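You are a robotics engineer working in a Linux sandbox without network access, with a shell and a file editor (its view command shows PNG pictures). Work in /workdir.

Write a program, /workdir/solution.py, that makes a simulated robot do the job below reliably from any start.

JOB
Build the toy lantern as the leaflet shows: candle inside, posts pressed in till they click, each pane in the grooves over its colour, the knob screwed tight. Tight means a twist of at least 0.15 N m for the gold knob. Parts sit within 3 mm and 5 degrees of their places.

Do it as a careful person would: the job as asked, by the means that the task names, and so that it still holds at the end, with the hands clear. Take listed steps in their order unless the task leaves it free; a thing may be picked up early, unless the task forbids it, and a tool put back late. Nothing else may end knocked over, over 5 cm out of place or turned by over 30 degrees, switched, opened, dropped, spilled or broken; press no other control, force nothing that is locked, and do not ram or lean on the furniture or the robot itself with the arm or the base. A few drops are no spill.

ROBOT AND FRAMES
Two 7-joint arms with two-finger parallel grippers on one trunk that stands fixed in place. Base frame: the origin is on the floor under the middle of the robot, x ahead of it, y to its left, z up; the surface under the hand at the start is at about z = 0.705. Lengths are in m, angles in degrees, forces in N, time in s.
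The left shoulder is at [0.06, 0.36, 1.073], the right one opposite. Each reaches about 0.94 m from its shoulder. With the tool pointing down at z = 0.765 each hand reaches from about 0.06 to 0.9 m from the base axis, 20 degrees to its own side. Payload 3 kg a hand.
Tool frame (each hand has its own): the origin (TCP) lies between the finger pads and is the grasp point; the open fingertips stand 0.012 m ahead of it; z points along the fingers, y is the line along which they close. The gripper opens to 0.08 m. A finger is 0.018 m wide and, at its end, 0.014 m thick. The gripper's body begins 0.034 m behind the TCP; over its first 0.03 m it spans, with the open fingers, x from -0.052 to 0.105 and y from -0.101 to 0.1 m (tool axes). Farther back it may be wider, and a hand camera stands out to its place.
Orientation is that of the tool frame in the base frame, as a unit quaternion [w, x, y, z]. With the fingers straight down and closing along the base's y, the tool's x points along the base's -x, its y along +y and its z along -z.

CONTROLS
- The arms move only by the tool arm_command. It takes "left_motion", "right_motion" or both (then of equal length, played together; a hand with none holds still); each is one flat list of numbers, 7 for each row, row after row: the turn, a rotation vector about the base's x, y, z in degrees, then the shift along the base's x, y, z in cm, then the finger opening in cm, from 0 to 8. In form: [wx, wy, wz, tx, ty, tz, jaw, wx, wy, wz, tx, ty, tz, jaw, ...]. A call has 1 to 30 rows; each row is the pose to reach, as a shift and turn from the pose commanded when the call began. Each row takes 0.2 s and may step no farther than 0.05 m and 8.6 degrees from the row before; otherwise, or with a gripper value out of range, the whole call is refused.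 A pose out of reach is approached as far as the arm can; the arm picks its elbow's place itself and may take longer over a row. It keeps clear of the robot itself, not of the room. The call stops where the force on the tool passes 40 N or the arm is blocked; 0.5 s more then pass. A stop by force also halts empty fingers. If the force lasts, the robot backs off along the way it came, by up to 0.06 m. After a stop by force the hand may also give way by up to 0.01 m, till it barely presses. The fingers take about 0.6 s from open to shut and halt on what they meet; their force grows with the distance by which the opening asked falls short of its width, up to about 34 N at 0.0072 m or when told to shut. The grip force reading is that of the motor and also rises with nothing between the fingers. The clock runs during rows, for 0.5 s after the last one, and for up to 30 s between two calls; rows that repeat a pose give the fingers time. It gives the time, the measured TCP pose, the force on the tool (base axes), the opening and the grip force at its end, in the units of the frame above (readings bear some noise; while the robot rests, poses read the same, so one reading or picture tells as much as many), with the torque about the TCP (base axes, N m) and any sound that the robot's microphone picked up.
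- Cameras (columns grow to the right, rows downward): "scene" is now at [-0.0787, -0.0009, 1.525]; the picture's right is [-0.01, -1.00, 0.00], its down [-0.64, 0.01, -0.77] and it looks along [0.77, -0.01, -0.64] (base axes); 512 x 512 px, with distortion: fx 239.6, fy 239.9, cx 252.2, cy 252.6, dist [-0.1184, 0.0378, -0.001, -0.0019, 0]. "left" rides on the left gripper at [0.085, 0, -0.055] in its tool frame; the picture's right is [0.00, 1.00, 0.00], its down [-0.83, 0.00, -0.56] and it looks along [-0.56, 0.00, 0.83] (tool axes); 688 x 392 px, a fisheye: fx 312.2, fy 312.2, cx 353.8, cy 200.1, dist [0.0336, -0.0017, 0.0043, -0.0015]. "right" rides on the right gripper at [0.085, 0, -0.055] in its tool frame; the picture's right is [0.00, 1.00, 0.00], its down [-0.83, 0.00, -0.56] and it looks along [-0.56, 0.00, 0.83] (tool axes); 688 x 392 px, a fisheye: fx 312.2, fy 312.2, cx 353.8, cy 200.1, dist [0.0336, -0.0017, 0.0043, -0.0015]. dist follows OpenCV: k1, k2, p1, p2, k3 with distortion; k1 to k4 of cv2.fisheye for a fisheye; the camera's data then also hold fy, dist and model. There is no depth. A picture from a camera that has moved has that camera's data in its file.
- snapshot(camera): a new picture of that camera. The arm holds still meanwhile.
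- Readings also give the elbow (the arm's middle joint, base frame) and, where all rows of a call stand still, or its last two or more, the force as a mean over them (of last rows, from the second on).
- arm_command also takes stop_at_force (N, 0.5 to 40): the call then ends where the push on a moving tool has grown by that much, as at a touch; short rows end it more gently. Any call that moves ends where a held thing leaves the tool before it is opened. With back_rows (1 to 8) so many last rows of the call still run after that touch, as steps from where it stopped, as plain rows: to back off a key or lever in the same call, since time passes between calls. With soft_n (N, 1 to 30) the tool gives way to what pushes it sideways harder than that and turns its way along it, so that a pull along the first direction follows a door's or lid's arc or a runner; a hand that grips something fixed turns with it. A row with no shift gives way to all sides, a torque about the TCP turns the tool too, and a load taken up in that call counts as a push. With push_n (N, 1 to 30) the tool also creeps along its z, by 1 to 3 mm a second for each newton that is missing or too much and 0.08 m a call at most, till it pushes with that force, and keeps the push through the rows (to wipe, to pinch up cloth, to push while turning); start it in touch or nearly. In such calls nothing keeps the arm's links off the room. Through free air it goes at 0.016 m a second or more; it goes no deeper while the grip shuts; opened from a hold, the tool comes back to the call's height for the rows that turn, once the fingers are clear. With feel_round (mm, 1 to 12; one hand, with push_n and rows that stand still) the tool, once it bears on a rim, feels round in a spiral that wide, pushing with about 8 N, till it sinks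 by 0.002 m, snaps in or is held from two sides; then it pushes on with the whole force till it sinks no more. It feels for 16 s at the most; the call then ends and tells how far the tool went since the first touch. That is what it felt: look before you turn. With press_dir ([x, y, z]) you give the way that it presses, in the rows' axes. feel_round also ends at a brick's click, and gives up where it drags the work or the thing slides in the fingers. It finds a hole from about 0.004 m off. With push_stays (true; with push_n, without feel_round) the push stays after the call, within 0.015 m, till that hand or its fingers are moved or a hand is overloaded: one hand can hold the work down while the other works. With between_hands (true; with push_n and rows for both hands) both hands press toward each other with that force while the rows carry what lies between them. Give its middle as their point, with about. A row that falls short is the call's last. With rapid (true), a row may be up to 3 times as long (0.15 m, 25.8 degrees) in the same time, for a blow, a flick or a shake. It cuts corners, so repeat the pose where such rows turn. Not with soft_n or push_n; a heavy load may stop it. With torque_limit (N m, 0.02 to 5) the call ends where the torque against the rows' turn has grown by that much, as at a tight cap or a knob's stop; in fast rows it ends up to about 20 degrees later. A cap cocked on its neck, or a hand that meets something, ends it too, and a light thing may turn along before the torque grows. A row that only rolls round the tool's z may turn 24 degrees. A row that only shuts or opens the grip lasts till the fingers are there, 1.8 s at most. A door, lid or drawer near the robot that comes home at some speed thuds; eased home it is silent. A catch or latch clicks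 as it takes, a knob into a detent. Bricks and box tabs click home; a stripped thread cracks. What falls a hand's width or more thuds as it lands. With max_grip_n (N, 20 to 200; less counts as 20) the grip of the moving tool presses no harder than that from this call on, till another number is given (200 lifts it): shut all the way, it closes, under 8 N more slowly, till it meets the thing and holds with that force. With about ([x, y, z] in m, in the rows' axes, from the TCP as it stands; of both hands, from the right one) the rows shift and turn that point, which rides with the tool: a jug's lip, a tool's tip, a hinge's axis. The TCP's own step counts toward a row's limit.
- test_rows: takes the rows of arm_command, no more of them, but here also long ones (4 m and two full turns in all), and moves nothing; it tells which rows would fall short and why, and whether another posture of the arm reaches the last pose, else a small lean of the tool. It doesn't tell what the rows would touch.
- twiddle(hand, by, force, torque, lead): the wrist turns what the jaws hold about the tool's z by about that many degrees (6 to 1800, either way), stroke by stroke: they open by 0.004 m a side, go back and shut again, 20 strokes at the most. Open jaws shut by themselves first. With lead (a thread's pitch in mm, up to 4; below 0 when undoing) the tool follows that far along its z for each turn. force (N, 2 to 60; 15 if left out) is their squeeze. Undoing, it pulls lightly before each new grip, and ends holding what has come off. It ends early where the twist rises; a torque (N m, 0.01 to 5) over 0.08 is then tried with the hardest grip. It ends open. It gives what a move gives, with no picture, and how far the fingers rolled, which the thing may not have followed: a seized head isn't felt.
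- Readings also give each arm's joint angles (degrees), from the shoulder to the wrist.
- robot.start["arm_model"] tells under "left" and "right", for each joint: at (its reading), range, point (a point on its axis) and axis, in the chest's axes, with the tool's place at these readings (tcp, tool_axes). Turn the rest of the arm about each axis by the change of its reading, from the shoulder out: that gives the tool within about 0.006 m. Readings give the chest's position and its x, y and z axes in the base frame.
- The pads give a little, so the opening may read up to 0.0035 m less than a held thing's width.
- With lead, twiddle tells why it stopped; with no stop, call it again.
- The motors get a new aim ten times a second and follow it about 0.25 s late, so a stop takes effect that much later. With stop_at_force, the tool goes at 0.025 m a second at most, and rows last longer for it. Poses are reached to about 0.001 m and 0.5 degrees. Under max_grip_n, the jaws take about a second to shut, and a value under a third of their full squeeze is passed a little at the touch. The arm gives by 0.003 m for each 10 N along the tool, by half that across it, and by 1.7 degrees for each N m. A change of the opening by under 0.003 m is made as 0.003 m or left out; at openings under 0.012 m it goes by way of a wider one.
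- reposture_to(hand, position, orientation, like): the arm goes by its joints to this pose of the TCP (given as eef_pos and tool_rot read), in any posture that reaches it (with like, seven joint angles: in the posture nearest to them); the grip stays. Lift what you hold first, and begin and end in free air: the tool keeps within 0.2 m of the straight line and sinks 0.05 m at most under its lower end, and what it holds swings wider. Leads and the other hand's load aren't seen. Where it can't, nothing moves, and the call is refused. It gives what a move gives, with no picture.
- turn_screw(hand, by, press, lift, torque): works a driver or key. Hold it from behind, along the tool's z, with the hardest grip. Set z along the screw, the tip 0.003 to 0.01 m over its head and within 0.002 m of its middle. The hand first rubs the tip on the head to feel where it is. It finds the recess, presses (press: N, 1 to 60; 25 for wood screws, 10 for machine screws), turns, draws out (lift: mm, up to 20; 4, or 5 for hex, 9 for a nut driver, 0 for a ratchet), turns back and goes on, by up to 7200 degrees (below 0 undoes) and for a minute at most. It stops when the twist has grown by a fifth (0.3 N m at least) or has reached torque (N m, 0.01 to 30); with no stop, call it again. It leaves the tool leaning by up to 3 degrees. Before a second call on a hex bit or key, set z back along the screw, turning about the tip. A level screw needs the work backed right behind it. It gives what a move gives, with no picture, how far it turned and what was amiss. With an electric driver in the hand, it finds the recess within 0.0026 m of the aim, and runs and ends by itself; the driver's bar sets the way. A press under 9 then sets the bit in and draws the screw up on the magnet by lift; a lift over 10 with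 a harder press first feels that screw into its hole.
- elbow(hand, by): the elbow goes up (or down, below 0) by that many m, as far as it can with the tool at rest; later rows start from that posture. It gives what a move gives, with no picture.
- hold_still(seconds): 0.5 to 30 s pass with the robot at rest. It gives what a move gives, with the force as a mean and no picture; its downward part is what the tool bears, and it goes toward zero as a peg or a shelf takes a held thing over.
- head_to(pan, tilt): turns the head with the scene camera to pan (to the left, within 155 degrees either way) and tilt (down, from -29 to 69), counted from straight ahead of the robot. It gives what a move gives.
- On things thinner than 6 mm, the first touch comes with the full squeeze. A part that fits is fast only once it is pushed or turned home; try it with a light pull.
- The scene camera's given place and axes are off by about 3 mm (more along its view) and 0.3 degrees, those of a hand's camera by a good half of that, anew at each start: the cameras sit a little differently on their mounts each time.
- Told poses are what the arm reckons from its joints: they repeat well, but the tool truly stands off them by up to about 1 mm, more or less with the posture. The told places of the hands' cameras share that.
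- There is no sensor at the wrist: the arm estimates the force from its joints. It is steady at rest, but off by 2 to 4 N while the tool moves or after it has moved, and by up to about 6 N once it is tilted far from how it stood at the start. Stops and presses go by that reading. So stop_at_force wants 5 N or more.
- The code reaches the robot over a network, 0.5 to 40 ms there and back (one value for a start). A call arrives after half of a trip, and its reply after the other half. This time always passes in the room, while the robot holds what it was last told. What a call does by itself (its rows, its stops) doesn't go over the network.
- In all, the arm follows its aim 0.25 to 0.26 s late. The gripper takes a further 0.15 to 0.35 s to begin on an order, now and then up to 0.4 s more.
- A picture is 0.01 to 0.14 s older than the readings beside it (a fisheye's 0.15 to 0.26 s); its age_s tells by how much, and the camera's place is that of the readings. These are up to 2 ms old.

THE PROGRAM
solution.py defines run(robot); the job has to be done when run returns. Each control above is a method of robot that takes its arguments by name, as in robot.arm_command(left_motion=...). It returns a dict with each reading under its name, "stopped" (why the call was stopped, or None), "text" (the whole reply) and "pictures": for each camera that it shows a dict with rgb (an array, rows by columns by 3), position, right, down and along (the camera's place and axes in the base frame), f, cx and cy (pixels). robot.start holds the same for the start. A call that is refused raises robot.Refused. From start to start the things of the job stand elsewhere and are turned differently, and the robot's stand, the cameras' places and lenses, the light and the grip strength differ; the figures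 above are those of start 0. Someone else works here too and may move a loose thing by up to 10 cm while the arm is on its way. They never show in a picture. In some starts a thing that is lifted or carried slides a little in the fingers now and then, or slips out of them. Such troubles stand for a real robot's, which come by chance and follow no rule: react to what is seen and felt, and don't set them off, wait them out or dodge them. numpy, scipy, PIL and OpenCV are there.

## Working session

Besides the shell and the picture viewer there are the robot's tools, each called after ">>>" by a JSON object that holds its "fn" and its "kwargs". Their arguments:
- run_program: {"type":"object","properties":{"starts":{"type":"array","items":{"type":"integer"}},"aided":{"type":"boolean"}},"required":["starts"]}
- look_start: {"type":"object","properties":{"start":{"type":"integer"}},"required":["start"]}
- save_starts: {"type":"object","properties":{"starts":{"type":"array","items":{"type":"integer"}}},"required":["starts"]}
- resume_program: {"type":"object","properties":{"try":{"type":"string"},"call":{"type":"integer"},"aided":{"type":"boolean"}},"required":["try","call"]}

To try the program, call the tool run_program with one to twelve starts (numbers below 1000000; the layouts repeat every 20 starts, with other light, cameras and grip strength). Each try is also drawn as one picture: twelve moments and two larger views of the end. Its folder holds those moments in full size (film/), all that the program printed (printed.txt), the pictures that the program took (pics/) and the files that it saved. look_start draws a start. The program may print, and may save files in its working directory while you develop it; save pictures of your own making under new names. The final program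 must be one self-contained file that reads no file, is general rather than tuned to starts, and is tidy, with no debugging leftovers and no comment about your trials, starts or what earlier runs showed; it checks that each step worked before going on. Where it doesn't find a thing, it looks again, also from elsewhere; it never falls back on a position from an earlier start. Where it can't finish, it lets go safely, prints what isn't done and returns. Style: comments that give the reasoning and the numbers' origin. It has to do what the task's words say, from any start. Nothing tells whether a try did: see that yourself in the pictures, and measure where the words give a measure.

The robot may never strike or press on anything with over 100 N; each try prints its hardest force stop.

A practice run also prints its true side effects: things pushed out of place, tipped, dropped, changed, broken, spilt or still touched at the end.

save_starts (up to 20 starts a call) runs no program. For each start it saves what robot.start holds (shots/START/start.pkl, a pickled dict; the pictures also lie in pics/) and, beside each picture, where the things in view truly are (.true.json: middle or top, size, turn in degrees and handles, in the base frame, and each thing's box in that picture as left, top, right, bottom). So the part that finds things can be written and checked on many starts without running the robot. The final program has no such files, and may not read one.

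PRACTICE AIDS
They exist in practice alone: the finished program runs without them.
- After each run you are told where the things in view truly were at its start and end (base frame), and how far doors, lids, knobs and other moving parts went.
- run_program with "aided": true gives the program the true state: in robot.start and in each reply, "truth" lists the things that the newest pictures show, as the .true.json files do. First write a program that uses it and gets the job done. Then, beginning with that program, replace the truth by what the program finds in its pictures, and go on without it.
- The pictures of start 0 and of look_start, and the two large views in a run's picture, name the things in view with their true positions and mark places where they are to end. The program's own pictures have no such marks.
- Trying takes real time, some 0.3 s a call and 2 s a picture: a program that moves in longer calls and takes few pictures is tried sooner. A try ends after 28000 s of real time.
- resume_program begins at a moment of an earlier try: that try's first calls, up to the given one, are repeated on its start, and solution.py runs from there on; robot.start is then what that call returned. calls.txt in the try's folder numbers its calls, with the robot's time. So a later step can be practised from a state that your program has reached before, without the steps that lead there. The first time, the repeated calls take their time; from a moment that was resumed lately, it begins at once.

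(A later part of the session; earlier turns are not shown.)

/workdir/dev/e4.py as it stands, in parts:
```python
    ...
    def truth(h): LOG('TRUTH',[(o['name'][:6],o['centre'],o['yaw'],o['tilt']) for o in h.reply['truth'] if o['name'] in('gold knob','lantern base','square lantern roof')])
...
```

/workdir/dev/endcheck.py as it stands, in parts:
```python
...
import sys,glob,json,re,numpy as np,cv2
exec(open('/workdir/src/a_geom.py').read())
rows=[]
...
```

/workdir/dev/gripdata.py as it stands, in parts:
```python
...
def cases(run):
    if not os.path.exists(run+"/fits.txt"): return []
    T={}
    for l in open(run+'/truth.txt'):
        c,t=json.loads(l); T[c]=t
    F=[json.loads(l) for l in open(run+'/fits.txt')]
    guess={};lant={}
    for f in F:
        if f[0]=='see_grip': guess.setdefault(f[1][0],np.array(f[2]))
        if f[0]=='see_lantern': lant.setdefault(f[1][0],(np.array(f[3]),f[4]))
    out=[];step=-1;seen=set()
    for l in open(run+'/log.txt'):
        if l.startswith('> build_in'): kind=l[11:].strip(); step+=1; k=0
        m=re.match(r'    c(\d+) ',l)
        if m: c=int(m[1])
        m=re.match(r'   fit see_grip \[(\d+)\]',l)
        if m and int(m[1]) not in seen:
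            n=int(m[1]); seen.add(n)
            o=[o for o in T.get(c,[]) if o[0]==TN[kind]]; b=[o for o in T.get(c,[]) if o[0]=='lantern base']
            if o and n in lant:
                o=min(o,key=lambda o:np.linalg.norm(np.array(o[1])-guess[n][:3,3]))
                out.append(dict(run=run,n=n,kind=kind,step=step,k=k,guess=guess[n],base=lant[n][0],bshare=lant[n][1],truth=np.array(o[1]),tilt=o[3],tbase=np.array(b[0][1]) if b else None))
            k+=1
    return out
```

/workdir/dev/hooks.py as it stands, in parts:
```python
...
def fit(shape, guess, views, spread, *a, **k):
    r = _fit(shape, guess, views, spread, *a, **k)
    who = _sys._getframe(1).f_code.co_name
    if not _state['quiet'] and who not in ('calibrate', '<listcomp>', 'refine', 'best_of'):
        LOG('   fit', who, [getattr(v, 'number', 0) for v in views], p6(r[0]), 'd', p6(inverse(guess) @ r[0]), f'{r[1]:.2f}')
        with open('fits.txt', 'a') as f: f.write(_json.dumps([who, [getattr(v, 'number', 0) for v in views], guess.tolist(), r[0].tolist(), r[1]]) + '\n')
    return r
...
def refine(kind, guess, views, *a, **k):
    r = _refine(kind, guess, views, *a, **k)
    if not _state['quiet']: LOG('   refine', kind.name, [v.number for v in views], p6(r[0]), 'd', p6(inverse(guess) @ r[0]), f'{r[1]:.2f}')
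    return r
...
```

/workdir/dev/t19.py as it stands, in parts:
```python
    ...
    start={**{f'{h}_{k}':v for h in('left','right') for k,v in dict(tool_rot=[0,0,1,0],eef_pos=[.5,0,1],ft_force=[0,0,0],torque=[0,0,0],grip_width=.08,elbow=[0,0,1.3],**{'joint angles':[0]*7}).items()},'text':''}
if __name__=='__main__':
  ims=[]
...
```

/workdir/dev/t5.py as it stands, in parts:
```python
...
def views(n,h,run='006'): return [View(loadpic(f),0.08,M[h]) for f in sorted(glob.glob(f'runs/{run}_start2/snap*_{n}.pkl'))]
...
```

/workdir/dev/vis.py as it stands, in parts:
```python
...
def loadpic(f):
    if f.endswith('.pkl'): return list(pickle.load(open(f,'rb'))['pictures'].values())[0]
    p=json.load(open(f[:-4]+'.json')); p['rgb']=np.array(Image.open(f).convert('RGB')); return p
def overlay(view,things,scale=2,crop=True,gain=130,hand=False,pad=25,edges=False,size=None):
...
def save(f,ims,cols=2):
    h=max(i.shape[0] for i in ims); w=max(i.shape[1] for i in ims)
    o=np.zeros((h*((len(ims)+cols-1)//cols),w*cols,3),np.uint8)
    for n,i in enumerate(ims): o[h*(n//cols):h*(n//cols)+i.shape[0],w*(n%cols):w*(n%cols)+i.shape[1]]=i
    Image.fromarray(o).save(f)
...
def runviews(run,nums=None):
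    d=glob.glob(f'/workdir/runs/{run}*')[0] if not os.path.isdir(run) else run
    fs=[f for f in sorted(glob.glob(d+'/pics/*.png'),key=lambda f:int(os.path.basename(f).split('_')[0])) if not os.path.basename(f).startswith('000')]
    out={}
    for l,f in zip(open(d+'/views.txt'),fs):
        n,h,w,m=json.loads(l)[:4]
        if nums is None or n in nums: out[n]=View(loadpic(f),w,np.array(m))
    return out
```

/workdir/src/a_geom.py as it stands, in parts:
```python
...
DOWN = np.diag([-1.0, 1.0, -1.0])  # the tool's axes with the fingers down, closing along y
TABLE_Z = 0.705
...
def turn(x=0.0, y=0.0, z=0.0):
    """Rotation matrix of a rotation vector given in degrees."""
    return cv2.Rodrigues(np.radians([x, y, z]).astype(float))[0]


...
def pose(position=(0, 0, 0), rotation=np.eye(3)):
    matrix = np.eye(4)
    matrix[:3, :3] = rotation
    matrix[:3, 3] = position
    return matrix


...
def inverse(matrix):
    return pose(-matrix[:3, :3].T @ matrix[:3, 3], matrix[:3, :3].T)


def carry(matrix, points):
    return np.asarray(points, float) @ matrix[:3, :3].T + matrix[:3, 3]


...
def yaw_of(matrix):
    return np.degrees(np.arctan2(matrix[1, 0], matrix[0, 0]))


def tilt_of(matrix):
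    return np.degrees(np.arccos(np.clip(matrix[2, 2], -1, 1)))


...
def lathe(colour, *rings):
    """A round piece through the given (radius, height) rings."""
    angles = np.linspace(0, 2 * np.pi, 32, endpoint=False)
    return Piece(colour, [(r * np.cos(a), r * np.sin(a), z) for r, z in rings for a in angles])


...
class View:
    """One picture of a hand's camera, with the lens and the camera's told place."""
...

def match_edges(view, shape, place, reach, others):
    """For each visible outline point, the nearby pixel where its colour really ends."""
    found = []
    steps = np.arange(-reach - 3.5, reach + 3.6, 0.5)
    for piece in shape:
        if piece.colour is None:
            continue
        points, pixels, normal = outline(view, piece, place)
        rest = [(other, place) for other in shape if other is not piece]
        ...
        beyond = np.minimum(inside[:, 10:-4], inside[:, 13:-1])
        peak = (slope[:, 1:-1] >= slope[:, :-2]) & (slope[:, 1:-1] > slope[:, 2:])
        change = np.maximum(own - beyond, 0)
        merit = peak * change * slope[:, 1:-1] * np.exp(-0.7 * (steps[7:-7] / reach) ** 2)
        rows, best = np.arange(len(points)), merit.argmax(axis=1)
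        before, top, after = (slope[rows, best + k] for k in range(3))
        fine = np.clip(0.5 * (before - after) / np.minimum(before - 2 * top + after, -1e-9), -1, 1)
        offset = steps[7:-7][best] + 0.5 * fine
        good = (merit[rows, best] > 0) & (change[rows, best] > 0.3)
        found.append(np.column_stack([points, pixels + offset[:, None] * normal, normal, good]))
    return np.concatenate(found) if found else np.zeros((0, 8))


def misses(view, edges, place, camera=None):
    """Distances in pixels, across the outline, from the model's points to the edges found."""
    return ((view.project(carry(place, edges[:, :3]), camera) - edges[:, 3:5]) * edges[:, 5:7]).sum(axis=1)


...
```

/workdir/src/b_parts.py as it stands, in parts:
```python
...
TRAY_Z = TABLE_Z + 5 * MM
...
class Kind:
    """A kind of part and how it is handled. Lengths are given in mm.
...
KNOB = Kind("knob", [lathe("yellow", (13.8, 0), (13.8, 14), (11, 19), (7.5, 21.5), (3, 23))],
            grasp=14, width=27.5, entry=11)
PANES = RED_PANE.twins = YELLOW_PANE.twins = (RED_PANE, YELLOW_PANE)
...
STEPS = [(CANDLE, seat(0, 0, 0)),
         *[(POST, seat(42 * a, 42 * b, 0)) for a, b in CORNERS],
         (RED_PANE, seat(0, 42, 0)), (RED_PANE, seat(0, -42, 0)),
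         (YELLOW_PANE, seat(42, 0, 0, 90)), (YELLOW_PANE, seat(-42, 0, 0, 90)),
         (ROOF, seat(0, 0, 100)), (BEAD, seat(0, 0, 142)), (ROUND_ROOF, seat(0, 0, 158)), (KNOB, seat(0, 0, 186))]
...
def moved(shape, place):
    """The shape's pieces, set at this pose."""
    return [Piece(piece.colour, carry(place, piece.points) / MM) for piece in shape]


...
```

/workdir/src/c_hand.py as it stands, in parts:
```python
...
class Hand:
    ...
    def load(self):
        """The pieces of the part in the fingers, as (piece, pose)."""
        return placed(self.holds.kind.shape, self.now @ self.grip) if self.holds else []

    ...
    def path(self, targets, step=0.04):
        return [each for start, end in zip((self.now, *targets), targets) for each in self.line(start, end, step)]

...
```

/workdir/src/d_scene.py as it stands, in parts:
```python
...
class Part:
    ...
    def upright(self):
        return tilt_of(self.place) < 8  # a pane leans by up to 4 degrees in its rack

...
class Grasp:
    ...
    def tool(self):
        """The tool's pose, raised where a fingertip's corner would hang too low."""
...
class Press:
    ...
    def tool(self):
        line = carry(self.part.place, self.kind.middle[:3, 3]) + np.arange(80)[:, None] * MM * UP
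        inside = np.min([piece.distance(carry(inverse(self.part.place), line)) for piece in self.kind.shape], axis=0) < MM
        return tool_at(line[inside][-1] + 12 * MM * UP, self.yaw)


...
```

View /tmp/a.png

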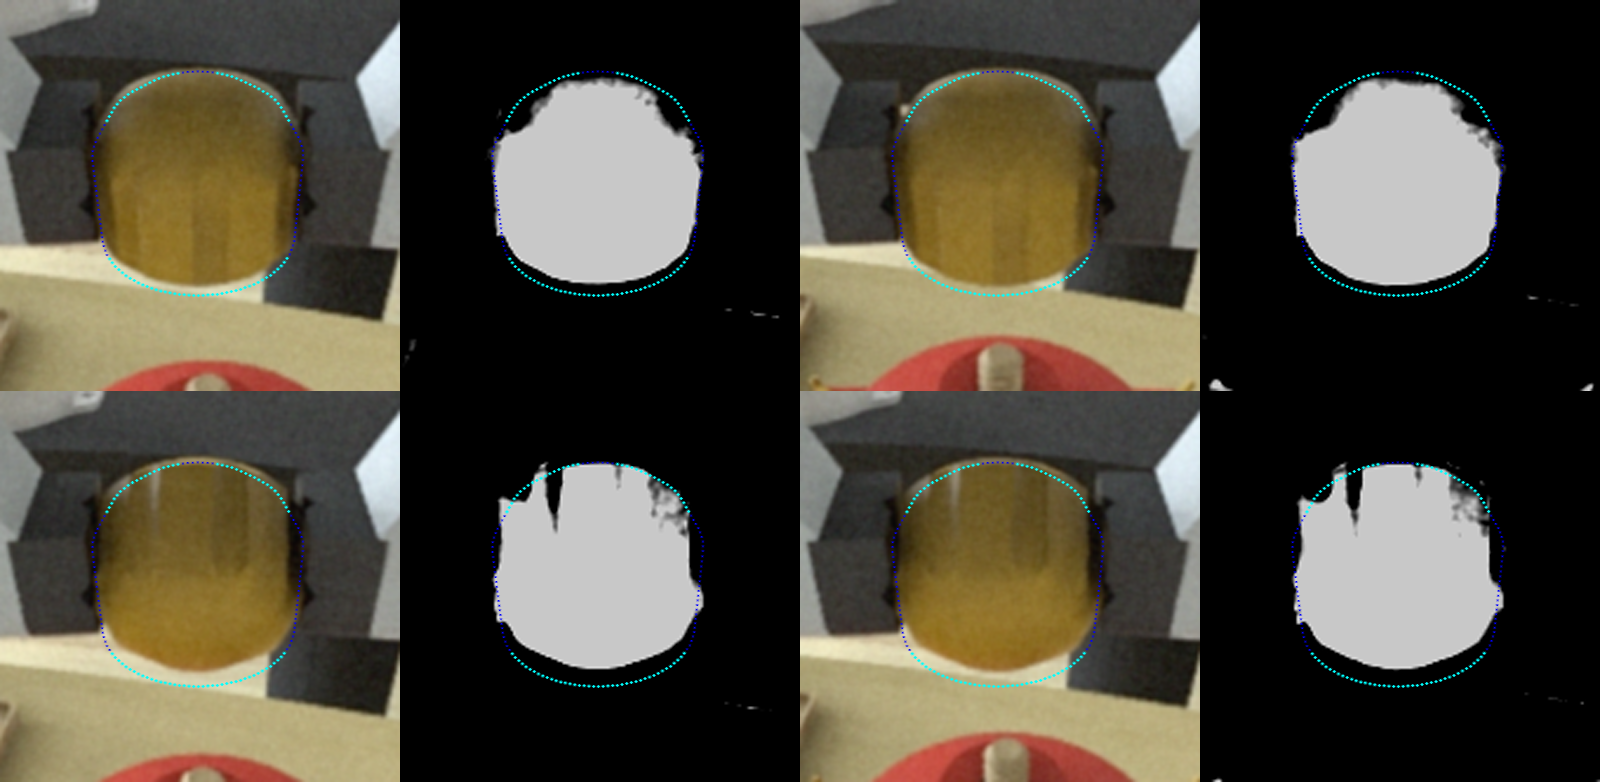

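```bash
cd /workdir && cat > dev/t41.py <<'E'
# in-hand x correction vs. truth: error of the estimated part axis at 'enter', before and after see_grip
exec(open('/workdir/dev/vis.py').read())
import re,base64,collections
KN={k.name:k for k,_ in STEPS}
TN={'candle': 'toy candle', 'post': 'lantern post', 'red pane': 'red picture pane', 'yellow pane': 'yellow picture pane', 'square roof': 'square lantern roof', 'bead': 'green lantern bead', 'round roof': 'round lantern roof', 'knob': 'gold knob'}
res=collections.defaultdict(list)
for d in sorted(glob.glob('/workdir/runs/0[2-9]*')):
    if int(d.split('/')[-1][:3])<28 or not os.path.exists(d+'/truth.txt') or not os.path.exists(d+'/states.txt'): continue
    log=open(d+'/log.txt').read()
    P={int(c):(h,[float(x) for x in p.split()]) for c,h,p in re.findall(r' c(\d+) t\d+ (\w) \[(.*?)\]',log)}
    T={}
    for l in open(d+'/truth.txt'):
        c,t=json.loads(l); T[c]=t
    S=[l.split() for l in open(d+'/states.txt')]
    for a,b in zip(S,S[1:]):
        if a[1]!='aim' or b[1]!='enter': continue
        A,B=(pickle.loads(base64.b64decode(x[2])) for x in (a,b))
        for i,hn in enumerate('lr'):
            ha,hb=A['hands'][i],B['hands'][i]
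            if not ha['holds'] or not hb['holds']: continue
            k=KN[ha['holds'][0]]
            if k in PANES or tilt_of(ha['holds'][1])>8: continue
            errs=[]
            for c in range(int(a[0])+1,int(b[0])+3):
                if c in P and P[c][0]==hn and c in T:
                    p=P[c][1]; tool=pose(np.array(p[:3])/1000, turn(p[3],p[4],0)@turn(z=p[5])@DOWN)
                    o=[o for o in T[c] if o[0]==TN[k.name]]
                    if not o: continue
                    o=min(o,key=lambda o:np.linalg.norm(np.array(o[1])-tool[:3,3]))
                    fr=turn(z=p[5])
                    mid=np.array([0,0,(k.top+k.points[:,2].min())/2])
                    errs.append([ (carry(tool@g,mid)-o[1])@fr*1000 for g in (ha['grip'],hb['grip'])])
            if errs: res[k.name].append((d[-12:],np.mean(errs,0),180-tilt_of(ha['grip'])))
for n,r in res.items():
    E=np.array([e for _,e,_ in r]); ok=np.abs(E[:,0,2]-np.median(E[:,0,2]))<2
    print(n,len(r),'slid',(~ok).sum(),'before mean',E[ok,0].mean(0).round(2),'sd',E[ok,0].std(0).round(2),'max',np.abs(E[ok,0]).max(0).round(1),'| after mean',E[ok,1].mean(0).round(2),'sd',E[ok,1].std(0).round(2),'max',np.abs(E[ok,1]).max(0).round(1))
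    for (dn,e,l),o in zip(r,ok):
        if not o or np.abs(e[:,0]).max()>2: print('    ',dn,'lean',round(l),e[0].round(1),e[1].round(1))
E
python3 dev/t41.py 2>&1 | cut -c1-220; for d in runs/0[2-4]*; do awk '/> build_in knob/{f=1} f' $d/log.txt 2>/dev/null | grep -h "first touch" | sed "s/^/${d:5} /" | cut -c1-330; done | head -20
```

```text
candle 66 slid 0 before mean [ 0.1  -0.    0.29] sd [0.55 0.42 0.34] max [1.1 1.3 1.2] | after mean [-0.06  0.04  1.26] sd [0.49 0.52 0.33] max [1.2 1.7 2. ]
post 258 slid 6 before mean [ 0.02  0.05 -0.29] sd [0.7  0.42 0.37] max [5.3 1.6 1.6] | after mean [0.13 0.07 0.12] sd [0.46 0.44 0.5 ] max [1.6 1.6 1.6]
     028_start309 lean 0 [-0.6 -1.6  5.9] [-0.7 -1.6  0.2]
     029_start336 lean 0 [-0.3 -0.3 12.9] [ 1.1  0.  -0.9]
     031_start246 lean 0 [-0.1 -0.1  2.6] [ 0.1 -0.3  1. ]
     036_start431 lean 0 [-0.4 -0.3 12.8] [-0.5 -0.5  0.4]
     044_start521 lean 30 [-5.3  0.8 -0.5] [-1.5  0.5 -1.3]
     044_start521 lean 30 [-2.3  0.1 -2.5] [-1.   0.4 -1.9]
     044_start524 lean 0 [ 0.5  0.2 11. ] [-0.5  0.3 -0.5]
square roof 62 slid 1 before mean [ 0.45 -0.01 -0.87] sd [0.7  0.35 0.56] max [2.2 1.  2. ] | after mean [0.3  0.03 0.02] sd [0.42 0.37 0.41] max [1.3 1.2 1.2]
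     028_start307 lean 0 [2.2 0.2 0.3] [1.3 0.4 0.4]
     029_start323 lean 15 [-1.1  0.2 20.7] [-0.1  0.3  0.1]
bead 63 slid 2 before mean [ 0.09  0.03 -0.05] sd [0.66 0.37 0.39] max [1.6 1.  1.1] | after mean [0.23 0.07 0.18] sd [0.44 0.43 0.41] max [1.4 1.2 0.9]
     028_start311 lean 0 [0.2 0.8 4.1] [ 0.9  0.7 -0.1]
     031_start240 lean 0 [0.1 0.2 5.8] [ 0.2  0.1 -0. ]
round roof 63 slid 6 before mean [0.22 0.04 1.19] sd [0.63 0.38 0.49] max [1.9 1.1 2.4] | after mean [0.08 0.14 1.65] sd [0.32 0.42 0.38] max [0.8 1.2 2.7]
     028_start311 lean 0 [-0.2 -0.   6.1] [ 0.1 -0.1  1.7]
     029_start325 lean 0 [-0.6 -0.1  6.3] [-0.5  0.2  1.8]
     029_start335 lean 0 [ 0.3 -0.   5.2] [0.2 0.5 1.5]
     029_start338 lean 0 [ 0.4 -0.4  5.3] [ 0.1 -0.4  2.1]
     035_start401 lean 0 [1.3 0.2 6.9] [0.8 0.3 1.7]
     036_start431 lean 0 [0.3 0.1 4.1] [0.2 0.  1.8]
knob 66 slid 3 before mean [ 0.78 -0.02  0.38] sd [0.99 0.24 0.39] max [3.3 0.8 1.7] | after mean [ 1.39 -0.03  0.65] sd [0.79 0.32 0.46] max [4.1 1.  1.8]
     028_start304 lean 0 [ 1.  -0.   0.8] [ 2.7 -0.3 -0. ]
     029_start320 lean 0 [2.2 0.2 0.7] [ 2.3 -0.   1.1]
     029_start336 lean 0 [2.2 0.1 1.7] [2.  0.4 0.7]
     035_start401 lean 0 [ 1.7 -0.3  0.1] [ 2.4 -0.1  0.8]
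     035_start402 lean 0 [1.9 0.1 0.6] [ 2.3 -0.   0.5]
     035_start403 lean 30 [-1.3  0.   3.9] [-0.5 -0.   1.1]
     035_start409 lean 0 [1.6 0.  0.7] [2.8 0.1 0.6]
     036_start420 lean 0 [ 2.4 -0.4  0.2] [ 2.1 -0.5  0.9]
     039_start514 lean 0 [2.1 0.4 0.6] [1.6 0.1 1.4]
     039_start515 lean 0 [ 1.5 -0.2  0.2] [ 2.5 -0.5  0.1]
     039_start516 lean 0 [1.9 0.1 0.6] [ 2.4 -0.1  0.8]
     039_start517 lean 0 [ 3.4  0.  -4.3] [ 2.  -0.3 -0.5]
     044_start520 lean 0 [ 3.3 -0.1  0.3] [ 2.8 -0.1  0.9]
     044_start524 lean 0 [0.  0.3 0.4] [ 4.1  0.3 -1.8]
     044_start524 lean 0 [2.3 0.3 2.7] [4.5 0.3 3.4]
020_start45     c283 t437 l [566.6 -129.2 938.4 0.6 -0.3 36.4] F 1.3 3.6 7.8 Tz -0.07 w 26.9  ['the left tool went since the first touch: [-0.001, -0.0017, 0.0003]'] T[0, 0, 4] tilt 0
020_start48     c284 t442 l [603.6 -46.0 935.2 -0.1 0.1 29.5] F -4.5 3.9 9.4 Tz 0.04 w 27.0  ['the left tool went since the first touch: [0.001, -0.0003, -0.0007]'] T[1, -1, 1] tilt 0
020_start49     c308 t474 l [489.5 21.8 936.5 -0.2 -0.2 38.2] F 1.7 0.5 7.6 Tz 0.07 w 26.9  ['the left tool went since the first touch: [0.0008, 0.0025, -0.0041]'] T[0, 0, 2] tilt 0
020_start63     c281 t443 r [503.4 63.1 936.5 0.2 0.1 -173.7] F 0.4 2.5 7.5 Tz 0.06 w 27.0  ['the right tool went since the first touch: [0.0002, -0.0024, -0.0002]'] T[1, 0, 2] tilt 0
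023_start103     c291 t490 l [502.8 68.2 940.1 -9.6 28.5 18.5] F -5.3 -1.3 10.2 Tz 0.24 w 27.1  ['the left tool went since the first touch: [0.001, 0.0012, 0.0003]'] T[-3, 1, 5] tilt 0
024_start101     c299 t511 r [697.1 -133.0 935.4 -0.2 -0.4 -171.5] F -0.3 -2.7 6.1 Tz -0.02 w 26.9  ['the right tool went since the first touch: [-0.0035, 0.0007, -0.0048]'] T[1, 0, 1] tilt 0
024_start105     c292 t519 l [566.5 -134.3 935.5 -0.8 0.6 30.6] F 4.3 1.9 7.8 Tz 0.09 w 26.9  ['the left tool went since the first touch: [-0.0011, -0.001, -0.0003]'] T[1, 0, 2] tilt 0
024_start107     c292 t480 l [522.5 -74.6 935.1 0.0 -0.5 38.8] F 5.1 1.7 7.4 Tz 0.02 w 27.1  ['the left tool went since the first touch: [-0.0007, -0.0005, -0.0017]'] T[0, 1, 1] tilt 0
028_start301     c312 t545 r [700.7 -130.9 935.5 0.2 0.2 -156.9] F -1.1 1.9 6.8 Tz -0.09 w 26.9  ['the right tool went since the first touch: [0.0024, -0.0027, -0.0031]'] T[0, -1, 2] tilt 1
028_start302     c311 t549 l [571.1 -68.2 935.6 -0.3 -0.2 33.2] F 0.6 -1.2 8.6 Tz 0.02 w 27.0  ['the left tool went since the first touch: [0.0006, -0.0002, -0.0003]'] T[1, -1, 2] tilt 0
028_start307     c314 t530 l [523.7 -75.2 934.8 0.2 -0.3 40.0] F -0.1 -1.0 0.4 Tz 0.0 w 26.8 row 3 (left hand): it sank and bears again, or is held from two sides ['the left tool went since the first touch: [-0.0014, 0.0011, -0.0052]'] T[1, 0, 1] tilt 0
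028_start309     c313 t535 l [490.2 21.7 935.5 -0.1 0.1 37.6] F -3.1 1.6 10.2 Tz -0.02 w 27.0  ['the left tool went since the first touch: [0.0011, 0.0016, -0.0042]'] T[-1, 0, 1] tilt 0
028_start313     c316 t566 l [707.8 -11.7 935.5 -0.2 0.2 37.0] F 3.4 -1.9 8.6 Tz -0.01 w 27.4  ['the left tool went since the first touch: [0.0004, 0.002, -0.0052]'] T[1, 0, 2] tilt 0
029_start323     c310 t545 l [503.3 70.2 939.2 -17.7 24.7 36.2] F -2.8 -1.0 10.3 Tz 0.09 w 26.9  ['the left tool went since the first touch: [0.0016, 0.0004, 0.0003]'] T[-2, 0, 5] tilt 0
029_start328     c337 t588 l [603.8 -43.4 936.5 -0.1 -0.0 29.3] F -2.9 -1.7 7.7 Tz -0.18 w 27.0  ['the left tool went since the first touch: [0.0006, 0.0008, -0.0003]'] T[1, 0, 3] tilt 0
029_start338     c346 t606 l [621.3 -102.0 937.5 -0.5 0.4 30.5] F -6.4 -0.9 8.7 Tz 0.08 w 27.0  ['the left tool went since the first touch: [0.0026, 0.0003, 0.0004]'] T[1, -1, 4] tilt 0
029_start339     c344 t622 r [718.7 -74.2 935.7 -0.2 -0.2 -175.0] F -1.1 -4.7 5.6 Tz 0.13 w 27.0  ['the right tool went since the first touch: [-0.0008, -0.0004, -0.0034]'] T[0, 0, 2] tilt 0
030_start337     c124 t681 l [610.7 -65.6 938.6 -34.3 29.8 48.5] F 0.8 -2.2 10.2 Tz -0.08 w 27.0  ['the left tool went since the first touch: [-0.0001, 0.0008, -0.0006]'] T[0, 0, 6] tilt 0
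035_start401     c341 t617 r [699.4 -131.8 934.9 -0.2 0.1 -171.7] F -0.4 0.6 0.9 Tz 0.26 w 26.8 row 3 (right hand): it sank and bears again, or is held from two sides ['the right tool went since the first touch: [-0.0036, 0.0009, -0.0051]'] T[1, 0, 1] tilt 0 E 124 J -28 51 62 92 -48 67 -142
035_start403     c314 t580 l [501.9 66.8 942.1 -3.4 29.9 6.0] F -0.2 1.3 4.6 Tz -0.05 w 27.0  ['the left tool went since the first touch: [0.0005, -0.0011, -0.0007]'] T[-5, 0, 6] tilt 0 E 130 J -100 -36 119 107 42 89 8
```

```bash
cd /workdir
cat > dev/t42.py <<'E'
# dataset of knob views with truth
exec(open('/workdir/dev/vis.py').read())
import re,base64
out=[]
for d in sorted(glob.glob('/workdir/runs/0[2-9]*')):
    if int(d.split('/')[-1][:3])<28 or not os.path.exists(d+'/truth.txt') or not os.path.exists(d+'/states.txt'): continue
    log=open(d+'/log.txt').read()
    if '> begin' not in log or '> build_in knob' not in log: continue
    s=log[log.index('> build_in knob'):]
    if '> enter' not in s: continue
    s=s[:s.index('> enter')]
    if s.count('> lift')!=1: continue
    T={}
    for l in open(d+'/truth.txt'):
        c,t=json.loads(l); T[c]={o[0]:o for o in t}
    a,b=s.split('> lift')
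    a=a[a.rindex('> sight'):]
    pick=[int(x) for x in re.findall(r'refine knob \[([\d, ]+)\]',a)[-1].split(',')]
    tr=[T[int(c)]['gold knob'] for c in re.findall(r' c(\d+) ',a[:a.index('> grip')]) if 'gold knob' in T.get(int(c),{})]
    if not tr or tr[-1][3]>5: continue
    hand=sorted({int(x) for x in re.findall(r'fit see_grip \[(\d+)\]',b)})[-2:]
    S=[l.split() for l in open(d+'/states.txt')]
    i=max(k for k,x in enumerate(S) if x[1]=='build_in'); st=pickle.loads(base64.b64decode(next(x for x in S[i:] if x[1]=='aim')[2]))
    hi=0 if st['hands'][0]['holds'] else 1
    loc=[]
    for c,h,p in re.findall(r' c(\d+) t\d+ (\w) \[(.*?)\]',b[b.index('> aim'):]):
        p=[float(x) for x in p.split()]
        if h=='lr'[hi] and 'gold knob' in T.get(int(c),{}):
            loc.append(carry(inverse(pose(np.array(p[:3])/1000, turn(p[3],p[4],0)@turn(z=p[5])@DOWN)),T[int(c)]['gold knob'][1]))
    fs=[f for f in sorted(glob.glob(d+'/pics/*.png'),key=lambda f:int(os.path.basename(f).split('_')[0])) if not os.path.basename(f).startswith('000')]
    VV={json.loads(l)[0]:(f,*json.loads(l)[2:4]) for l,f in zip(open(d+'/views.txt'),fs)}
    out.append(dict(run=d[-12:],pick=[VV[n] for n in pick],hand=[VV[n] for n in hand],true=np.array(tr[-1][1]),loc=np.mean(loc[-2:],0),grip=st['hands'][hi]['grip'],place=st['hands'][hi]['holds'][1]))
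pickle.dump(out,open('/tmp/knobset.pkl','wb')); print(len(out))
ims=[]
for e in out[::9][:6]+[o for o in out if o['run'] in('044_start520','039_start517')]:
    p=pose(e['true']-[0,0,.011])
    for f,w,m in e['pick']: ims.append(overlay(View(loadpic(f),w,np.array(m)),[(KNOB.shape,p)],size=200,pad=14,gain=150))
    f,w,m=e['hand'][0]; v=View(loadpic(f),w,np.array(m)); g=pose(e['loc'],e['grip'][:3,:3])@pose([0,0,-.011])
    ims.append(overlay(v,[(KNOB.shape,v.tool@g)],size=200,pad=14,gain=150))
save('/tmp/a.png',ims,6)
E
python3 dev/t42.py
```

```text
41
```

View /tmp/a.png

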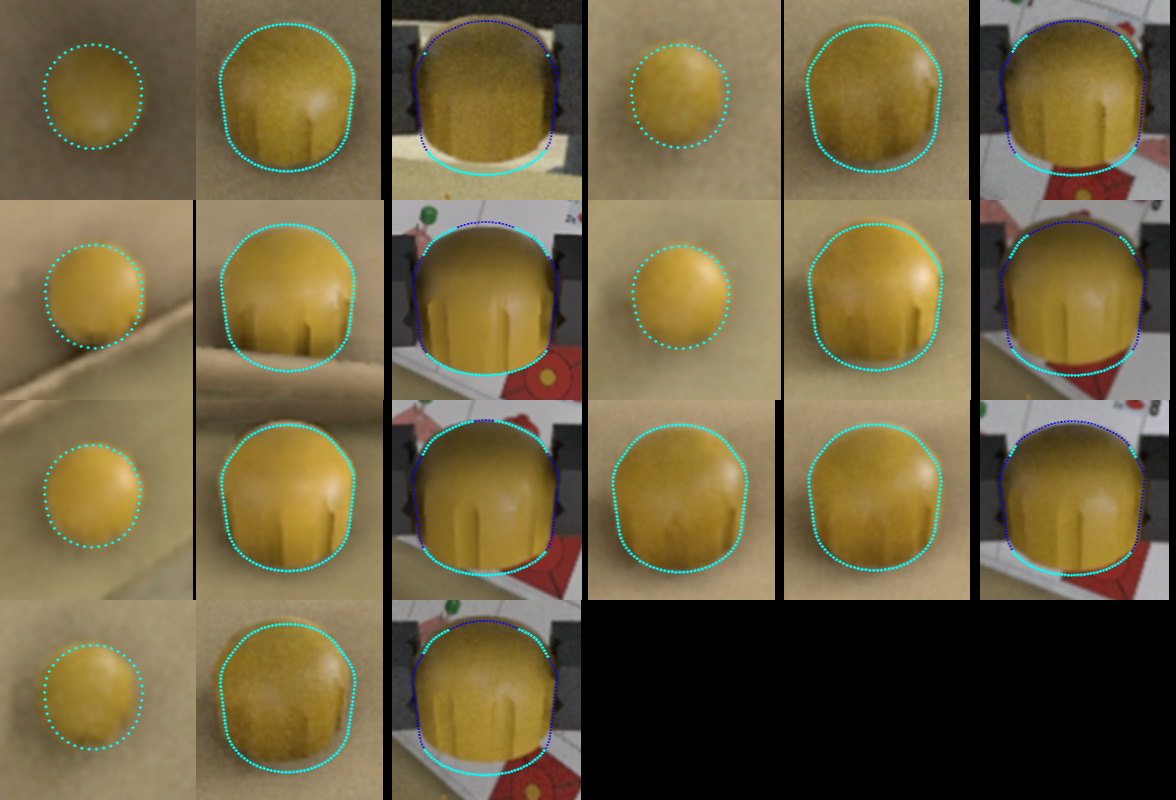

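```bash
cd /workdir && cat > dev/t43.py <<'E'
exec(open('/workdir/dev/vis.py').read())
from scipy.optimize import least_squares
D=pickle.load(open('/tmp/knobset.pkl','rb'))
for e in D:
    for k in ('pick','hand'): e[k]=[View(loadpic(f),w,np.array(m)) for f,w,m in e[k]]
    e['floor']=min((TABLE_Z,TRAY_Z),key=lambda z:abs(e['true'][2]-.011-z))
def report(name,shape,hshape=None,spread=(1.2,.4,1,.3,.5,0),verbose=False):
    hshape=hshape or shape
    K=Kind('knob',shape,grasp=14,width=27.5,entry=11); R=[]
    for e in D:
        p,sh=refine(K,e['place'],e['pick'])
        fr=turn(z=yaw_of(e['pick'][-1].tool[:3,:3]@DOWN))
        d=(p[:3,3]-[*e['true'][:2],e['floor']])@fr*1000
        g=e['grip']@pose(inverse(e['place'])[:3,:3]@(p-e['place'])[:3,3]); g[1,3]=e['grip'][1,3]
        errs=[];shs=[]
        for v in [None]+e['hand']:
            if v is not None:
                frame=pose(v.tool[:3,3],turn(z=np.degrees(np.arctan2(-v.tool[0,1],v.tool[1,1]))))
                found,s=fit(moved(hshape,inverse(frame)@v.tool@g),frame,[v],spread,(6,3,2)); shs.append(s)
                g=inverse(v.tool)@found@inverse(frame)@v.tool@g
            errs.append(((carry(g,[0,0,.011])-e['loc'])@DOWN)*1000)
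        R.append([*d,sh,*errs[0],*errs[-1],min(shs)])
        if verbose and (abs(errs[-1][0])>1.3 or abs(d[0])>1.5): print('   ',e['run'],np.round(R[-1],1))
    R=np.array(R); ok=np.abs(R[:,6])<2.5
    f=lambda i:'%.2f±%.2f(%.1f)'%(R[ok,i].mean(),R[ok,i].std(),np.abs(R[ok,i]).max())
    print(name,ok.sum(),'| pick x',f(0),'z',f(2),'sh %.2f/%.2f'%(R[:,3].mean(),R[:,3].min()),'| held x',f(4),'z',f(6),'| seen x',f(7),'z',f(9),'sh %.2f/%.2f'%(R[:,10].mean(),R[:,10].min()))
if __name__=='__main__':
    report('now',KNOB.shape)
    # profile fit on near views
    Z=[0,14,19,21.5,23]
    def mk(x): return [lathe('yellow',(x[0],x[5]),(x[1],14),(x[2],19),(x[3],21.5),(3,x[4]))]
    x=np.array([13.8,13.8,11,7.5,23,0])
    for it in range(3):
        sh=mk(x); data=[]
        for e in D:
            v=e['pick'][-1]; p,s=fit(sh,pose([*e['true'][:2],e['floor']]),[v],(2,2,0,0,0,0),(6,3,2))
            if s<.6: continue
            m=match_edges(v,sh,p,4,()); m=m[m[:,7]>0]
            z=m[:,2]*1000; r=misses(v,m,p); dist=np.linalg.norm(v.eye-p[:3,3])*1000/312
            data.append(np.column_stack([z,-r*dist]))
        A=np.concatenate(data)
        print(x,[(a,b,int(((A[:,0]>=a)&(A[:,0]<b)).sum()),np.percentile(A[(A[:,0]>=a)&(A[:,0]<b),1],[25,50,75]).round(2).tolist()) for a,b in((-1,.9),(.9,7),(7,13.9),(13.9,14.1),(14.1,18.9),(18.9,19.1),(19.1,24)) if ((A[:,0]>=a)&(A[:,0]<b)).sum()>5])
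        break
E
python3 dev/t43.py
```

```text
now 40 | pick x 0.77±0.77(2.3) z 0.42±0.69(4.4) sh 0.77/0.54 | held x 0.89±1.14(3.2) z -0.06±0.55(2.3) | seen x 1.49±0.90(3.5) z 0.15±0.54(1.8) sh 0.81/0.49
[13.8 13.8 11.   7.5 23.   0. ] [(-1, 0.9, 1091, [-0.21, -0.01, 0.21]), (0.9, 7, 241, [0.03, 0.25, 0.6]), (7, 13.9, 270, [0.07, 0.37, 0.65]), (13.9, 14.1, 409, [-0.09, 0.14, 0.32]), (14.1, 18.9, 179, [0.05, 0.17, 0.33]), (18.9, 19.1, 678, [-0.72, -0.25, 0.06])]
```

```bash
cd /workdir && cat > dev/t44.py <<'E'
__name__='x'
exec(open('/workdir/dev/t43.py').read())
# mean colour profile across the outline at the true pose: where is the real edge?
sh=KNOB.shape
for nm in ('pick','hand'):
    rows={}
    for e in D:
        v=e[nm][-1]
        p=pose([*e['true'][:2],e['floor']]) if nm=='pick' else v.tool@pose(e['loc'],e['grip'][:3,:3])@pose([0,0,-.011])
        if nm=='hand' and tilt_of(e['grip'])<175: continue
        m=match_edges(v,sh,p,6,()); m=m[m[:,7]>0]
        r=-misses(v,m,p)*np.linalg.norm(v.eye-carry(p,m[:,:3]),axis=1)*1000/312; z=m[:,2]*1000
        for a,b in((-1,.9),(.9,13.9),(13.9,18.9),(18.9,24)):
            k=(z>=a)&(z<b)
            if k.sum()>3: rows.setdefault((a,b),[]).append(np.median(r[k]))
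    print(nm,{k:(len(x),np.percentile(x,[10,50,90]).round(2).tolist()) for k,x in rows.items()})
A=[lathe('yellow',(13.3,0.3),(14,14),(11.2,19),(7.5,21.5),(3,23))]
report('A',A)
B=[lathe('yellow',(13.1,0.5),(14,4),(14,14),(11.2,19),(7.5,21.5),(3,23))]
report('B',B)
C=[lathe('yellow',(13.1,0.5),(14,4),(14,14)),lathe(None,(14,14),(11.2,19),(7.5,21.5),(3,23))]
report('C',C)
report('B/C',B,C)
report('B/C tight',B,C,(.6,.4,.6,.3,.5,0))
report('B tight',B,B,(.3,.4,1,.3,.5,0))
E
python3 dev/t44.py
```

```text
pick {(-1, 0.9): (40, [-1.62, -0.84, -0.3]), (0.9, 13.9): (41, [-0.23, 0.16, 0.42]), (13.9, 18.9): (41, [0.0, 0.43, 0.93]), (18.9, 24): (40, [-0.43, 0.27, 1.13])}
hand {(-1, 0.9): (38, [-1.68, -1.15, -0.73]), (18.9, 24): (17, [-1.42, -0.34, 0.69]), (13.9, 18.9): (15, [-0.06, 0.52, 1.02])}
A 40 | pick x 0.13±0.68(1.5) z 0.35±0.73(4.3) sh 0.81/0.61 | held x 0.25±1.02(3.2) z -0.14±0.59(2.1) | seen x 0.55±0.86(2.3) z 0.22±0.48(1.4) sh 0.79/0.49
B 39 | pick x 0.01±0.68(1.4) z 0.29±0.75(4.3) sh 0.83/0.61 | held x 0.10±0.97(3.2) z -0.22±0.60(2.1) | seen x 0.07±0.86(2.5) z 0.31±0.72(2.7) sh 0.77/0.44
C 35 | pick x 0.05±0.82(2.8) z 0.13±0.44(2.6) sh 0.88/0.69 | held x 0.25±0.97(3.7) z -0.34±0.51(2.2) | seen x 0.28±0.91(3.8) z 0.19±0.48(2.5) sh 0.90/0.51
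B/C 39 | pick x 0.01±0.68(1.4) z 0.29±0.75(4.3) sh 0.83/0.61 | held x 0.10±0.97(3.2) z -0.22±0.60(2.1) | seen x 0.13±0.93(3.4) z 0.25±0.49(1.5) sh 0.91/0.68
B/C tight 39 | pick x 0.01±0.68(1.4) z 0.29±0.75(4.3) sh 0.83/0.61 | held x 0.10±0.97(3.2) z -0.22±0.60(2.1) | seen x 0.26±0.96(3.5) z 0.12±0.48(1.6) sh 0.91/0.68
B tight 39 | pick x 0.01±0.68(1.4) z 0.29±0.75(4.3) sh 0.83/0.61 | held x 0.10±0.97(3.2) z -0.22±0.60(2.1) | seen x 0.06±0.88(2.5) z 0.33±0.46(1.1) sh 0.77/0.53
```

```bash
cd /workdir && cat > dev/t44.py <<'E'
__name__='x'
exec(open('/workdir/dev/t43.py').read())
B=[lathe('yellow',(13.1,0.5),(14,4),(14,14),(11.2,19),(7.5,21.5),(3,23))]
report('B',B,verbose=True)
src=open('/workdir/src/a_geom.py').read(); f=src[src.index('def match_edges'):src.index('def misses')]
for t in (0.25,0.4):
    exec(f.replace("good = (merit[rows, best] > 0) & (change[rows, best] > 0.3)",f"good = (merit[rows, best] > 0) & (change[rows, best] > 0.3) & (top > {t} * np.percentile(top, 75))"))
    report(f'B weak {t}',B,verbose=True)
E
python3 dev/t44.py
```

```text
    035_start401 [ 0.4 -0.2 -0.1  0.9  1.  -0.2 -0.4  1.4 -0.   0.4  1. ]
    035_start403 [-0.9  0.6  4.3  0.8 -3.2 -0.1  2.1 -2.5 -0.2  0.8  0.6]
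    036_start425 [-2.4  0.3  3.8  0.7 -2.1  0.4  3.3 -2.9  0.2  3.4  0.9]
    036_start437 [-0.9 -0.2 -0.1  0.8 -1.8 -0.1 -0.5  1.6 -0.1 -2.7  0.4]
    039_start519 [ 0.2  0.4  0.   0.6 -0.5  0.1 -0.7 -1.5  0.3  0.3  0.8]
    044_start520 [ 1.4  1.4  0.   0.8  2.5 -0.2 -0.3  1.7 -0.2  0.3  0.7]
    044_start523 [ 0.3  0.   0.7  0.9 -0.7 -0.2  0.6 -1.6 -0.2  1.7  0.7]
    044_start527 [-1.7  0.6  3.6  0.7 -1.7 -0.1  3.  -2.   0.1  2.6  0.8]
B 39 | pick x 0.01±0.68(1.4) z 0.29±0.75(4.3) sh 0.83/0.61 | held x 0.10±0.97(3.2) z -0.22±0.60(2.1) | seen x 0.07±0.86(2.5) z 0.31±0.72(2.7) sh 0.77/0.44
    035_start401 [ 0.4 -0.2 -0.1  0.9  1.  -0.2 -0.4  1.4 -0.   0.4  1. ]
    035_start403 [-0.9  0.6  4.3  0.8 -3.2 -0.1  2.1 -2.7 -0.2  0.9  0.4]
    036_start425 [-2.5  0.3  3.8  0.7 -2.1  0.4  3.3 -2.9  0.2  3.4  0.8]
    039_start519 [ 0.2  0.4  0.   0.6 -0.5  0.1 -0.7 -1.5  0.3  0.3  0.8]
    044_start520 [ 1.4  1.4  0.   0.8  2.5 -0.2 -0.3  1.5 -0.2  0.6  0.8]
    044_start523 [ 0.4  0.   0.7  0.8 -0.6 -0.2  0.6 -1.5 -0.1  1.6  0.7]
B weak 0.25 40 | pick x 0.03±0.67(1.4) z 0.29±0.74(4.3) sh 0.82/0.61 | held x 0.12±0.96(3.2) z -0.22±0.59(2.1) | seen x -0.02±0.82(2.7) z 0.40±0.52(1.6) sh 0.76/0.38
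    035_start401 [ 0.4 -0.2 -0.1  0.9  1.  -0.2 -0.4  1.4 -0.   0.4  1. ]
    035_start403 [-0.8  0.6  4.3  0.7 -3.1 -0.1  2.  -3.  -0.2  1.   0.3]
    036_start431 [-0.1 -0.8  0.4  0.7 -0.4  0.2  0.5 -1.3 -0.2  1.1  0.8]
    039_start519 [ 0.1  0.4  0.   0.6 -0.5  0.1 -0.7 -1.6  0.2  0.3  0.7]
    044_start520 [ 1.5  1.4  0.   0.8  2.5 -0.2 -0.3  1.5 -0.2  0.6  0.8]
    044_start523 [ 0.5  0.   0.7  0.8 -0.5 -0.2  0.5 -1.6 -0.2  1.7  0.6]
B weak 0.4 41 | pick x 0.11±0.68(1.5) z 0.29±0.70(4.3) sh 0.73/0.35 | held x 0.20±0.95(3.1) z -0.22±0.55(2.0) | seen x -0.02±0.82(3.0) z 0.41±0.50(1.7) sh 0.70/0.29
```

```bash
cd /workdir && cat > dev/t45.py <<'E'
exec(open('/workdir/dev/vis.py').read())
import re,base64
rows=[]
for d in sorted(glob.glob('/workdir/runs/0[2-9]*')):
    if int(d.split('/')[-1][:3])<int((sys.argv+['28'])[1]) or not os.path.exists(d+'/truth.txt') or not os.path.exists(d+'/states.txt'): continue
    log=open(d+'/log.txt').read()
    if '> build_in knob' not in log: continue
    s=log[log.index('> build_in knob'):]
    if '> enter' not in s: continue
    s=s[s.index('> enter'):]; ok=re.search(r'< enter (\w+)',s); s=s[:s.index('< enter')]
    T={}
    for l in open(d+'/truth.txt'):
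        c,t=json.loads(l); T[c]={o[0]:o for o in t}
    S=[l.split() for l in open(d+'/states.txt')]
    i=max(k for k,x in enumerate(S) if x[1]=='build_in'); st=pickle.loads(base64.b64decode(next(x for x in S[i:] if x[1]=='enter')[2]))
    h=[h for h in st['hands'] if h['holds']][0]
    L=[]
    for c,p,rest in re.findall(r' c(\d+) t\d+ \w \[(.*?)\](.*)',s):
        p=[float(x) for x in p.split()]; tool=pose(np.array(p[:3])/1000, turn(p[3],p[4],0)@turn(z=p[5])@DOWN)
        depth=((tool@h['grip'])[2,3]-st['base'][2,3])*1000-197
        t=T.get(int(c),{}).get('gold knob'); L.append((round(depth,1),t and round(t[1][2]*1000),'F' if 'first touch' in rest else ''))
    rows.append((d[-12:],round(180-tilt_of(h['grip'])),L[-2:] if L[-1][2] else L[-1:],ok.group(1)))
print('direct:',sorted((r[2][0][0],r[2][0][1]) for r in rows if len(r[2])==1))
for r in rows:
    if len(r[2])>1: print(*r)
E
python3 dev/t45.py | sed 's/np.float64//g'
```

```text
direct: [((-3.6), 934), ((-3.4), 934), ((-3.4), 934), ((-3.4), 934), ((-3.2), 934), ((-3.1), 934), ((-3.1), 934), ((-3.0), 934), ((-3.0), 934), ((-2.9), 934), ((-2.8), 934), ((-2.8), 934), ((-2.8), 934), ((-2.7), 934), ((-2.7), 934), ((-2.7), 934), ((-2.7), 934), ((-2.6), 934), ((-2.6), 934), ((-2.6), 934), ((-2.5), 934), ((-2.5), 934), ((-2.5), 934), ((-2.5), 934), ((-2.5), 934), ((-2.5), 934), ((-2.5), 934), ((-2.5), 934), ((-2.4), 934), ((-2.4), 934), ((-2.4), 934), ((-2.4), 934), ((-2.4), 934), ((-2.4), 934), ((-2.4), 935), ((-2.3), 934), ((-2.3), 938), ((-2.2), 934), ((-2.1), 934)]
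028_start301 0 [((-0.1), 936, ''), ((-3.3), 934, 'F')] True
028_start302 0 [((-1.5), 935, ''), ((-3.1), 934, 'F')] False
028_start307 1 [((0.9), 938, ''), ((-4.4), 934, 'F')] True
028_start309 0 [((1.0), 938, ''), ((-3.2), 934, 'F')] True
028_start313 0 [((1.2), 938, ''), ((-4.1), 934, 'F')] True
029_start323 30 [((-0.8), 936, ''), ((-2.5), 934, 'F')] True
029_start328 0 [((-1.8), 934, ''), ((-2.1), 934, 'F')] True
029_start338 0 [((-1.4), 935, ''), ((-2.0), 934, 'F')] False
029_start339 0 [((0.8), 937, ''), ((-2.4), 934, 'F')] True
030_start337 45 [((-0.9), 936, ''), ((-3.7), 934, 'F')] True
035_start401 0 [((1.7), 938, ''), ((-3.4), 934, 'F')] True
035_start403 30 [((-1.5), 934, ''), ((-2.1), 934, 'F')] True
035_start404 0 [((-0.0), 938, ''), ((-1.3), 937, 'F')] False
035_start409 0 [((0.0), 938, ''), ((-3.7), 934, 'F')] True
035_start410 0 [((1.2), 938, ''), ((-3.5), 934, 'F')] True
036_start420 0 [((-1.9), 934, ''), ((-2.3), 934, 'F')] True
036_start434 0 [((-0.5), 935, ''), ((-2.6), 934, 'F')] True
036_start435 0 [((-1.1), 936, ''), ((-4.5), 934, 'F')] True
036_start437 0 [((-1.9), 934, ''), ((-3.1), 934, 'F')] True
039_start510 0 [((-1.0), 934, ''), ((-2.1), 934, 'F')] True
039_start513 0 [((-0.7), 936, ''), ((-4.4), 934, 'F')] True
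039_start515 0 [((-1.4), 936, ''), ((-4.6), 934, 'F')] True
039_start518 0 [((-1.5), 934, ''), ((-1.3), 934, 'F')] False
044_start520 0 [((-1.1), 936, ''), ((-3.0), 934, 'F')] True
044_start526 0 [((-0.4), 936, ''), ((-3.6), 934, 'F')] True
044_start527 0 [((-1.0), 935, ''), ((-2.5), 934, 'F')] True
```

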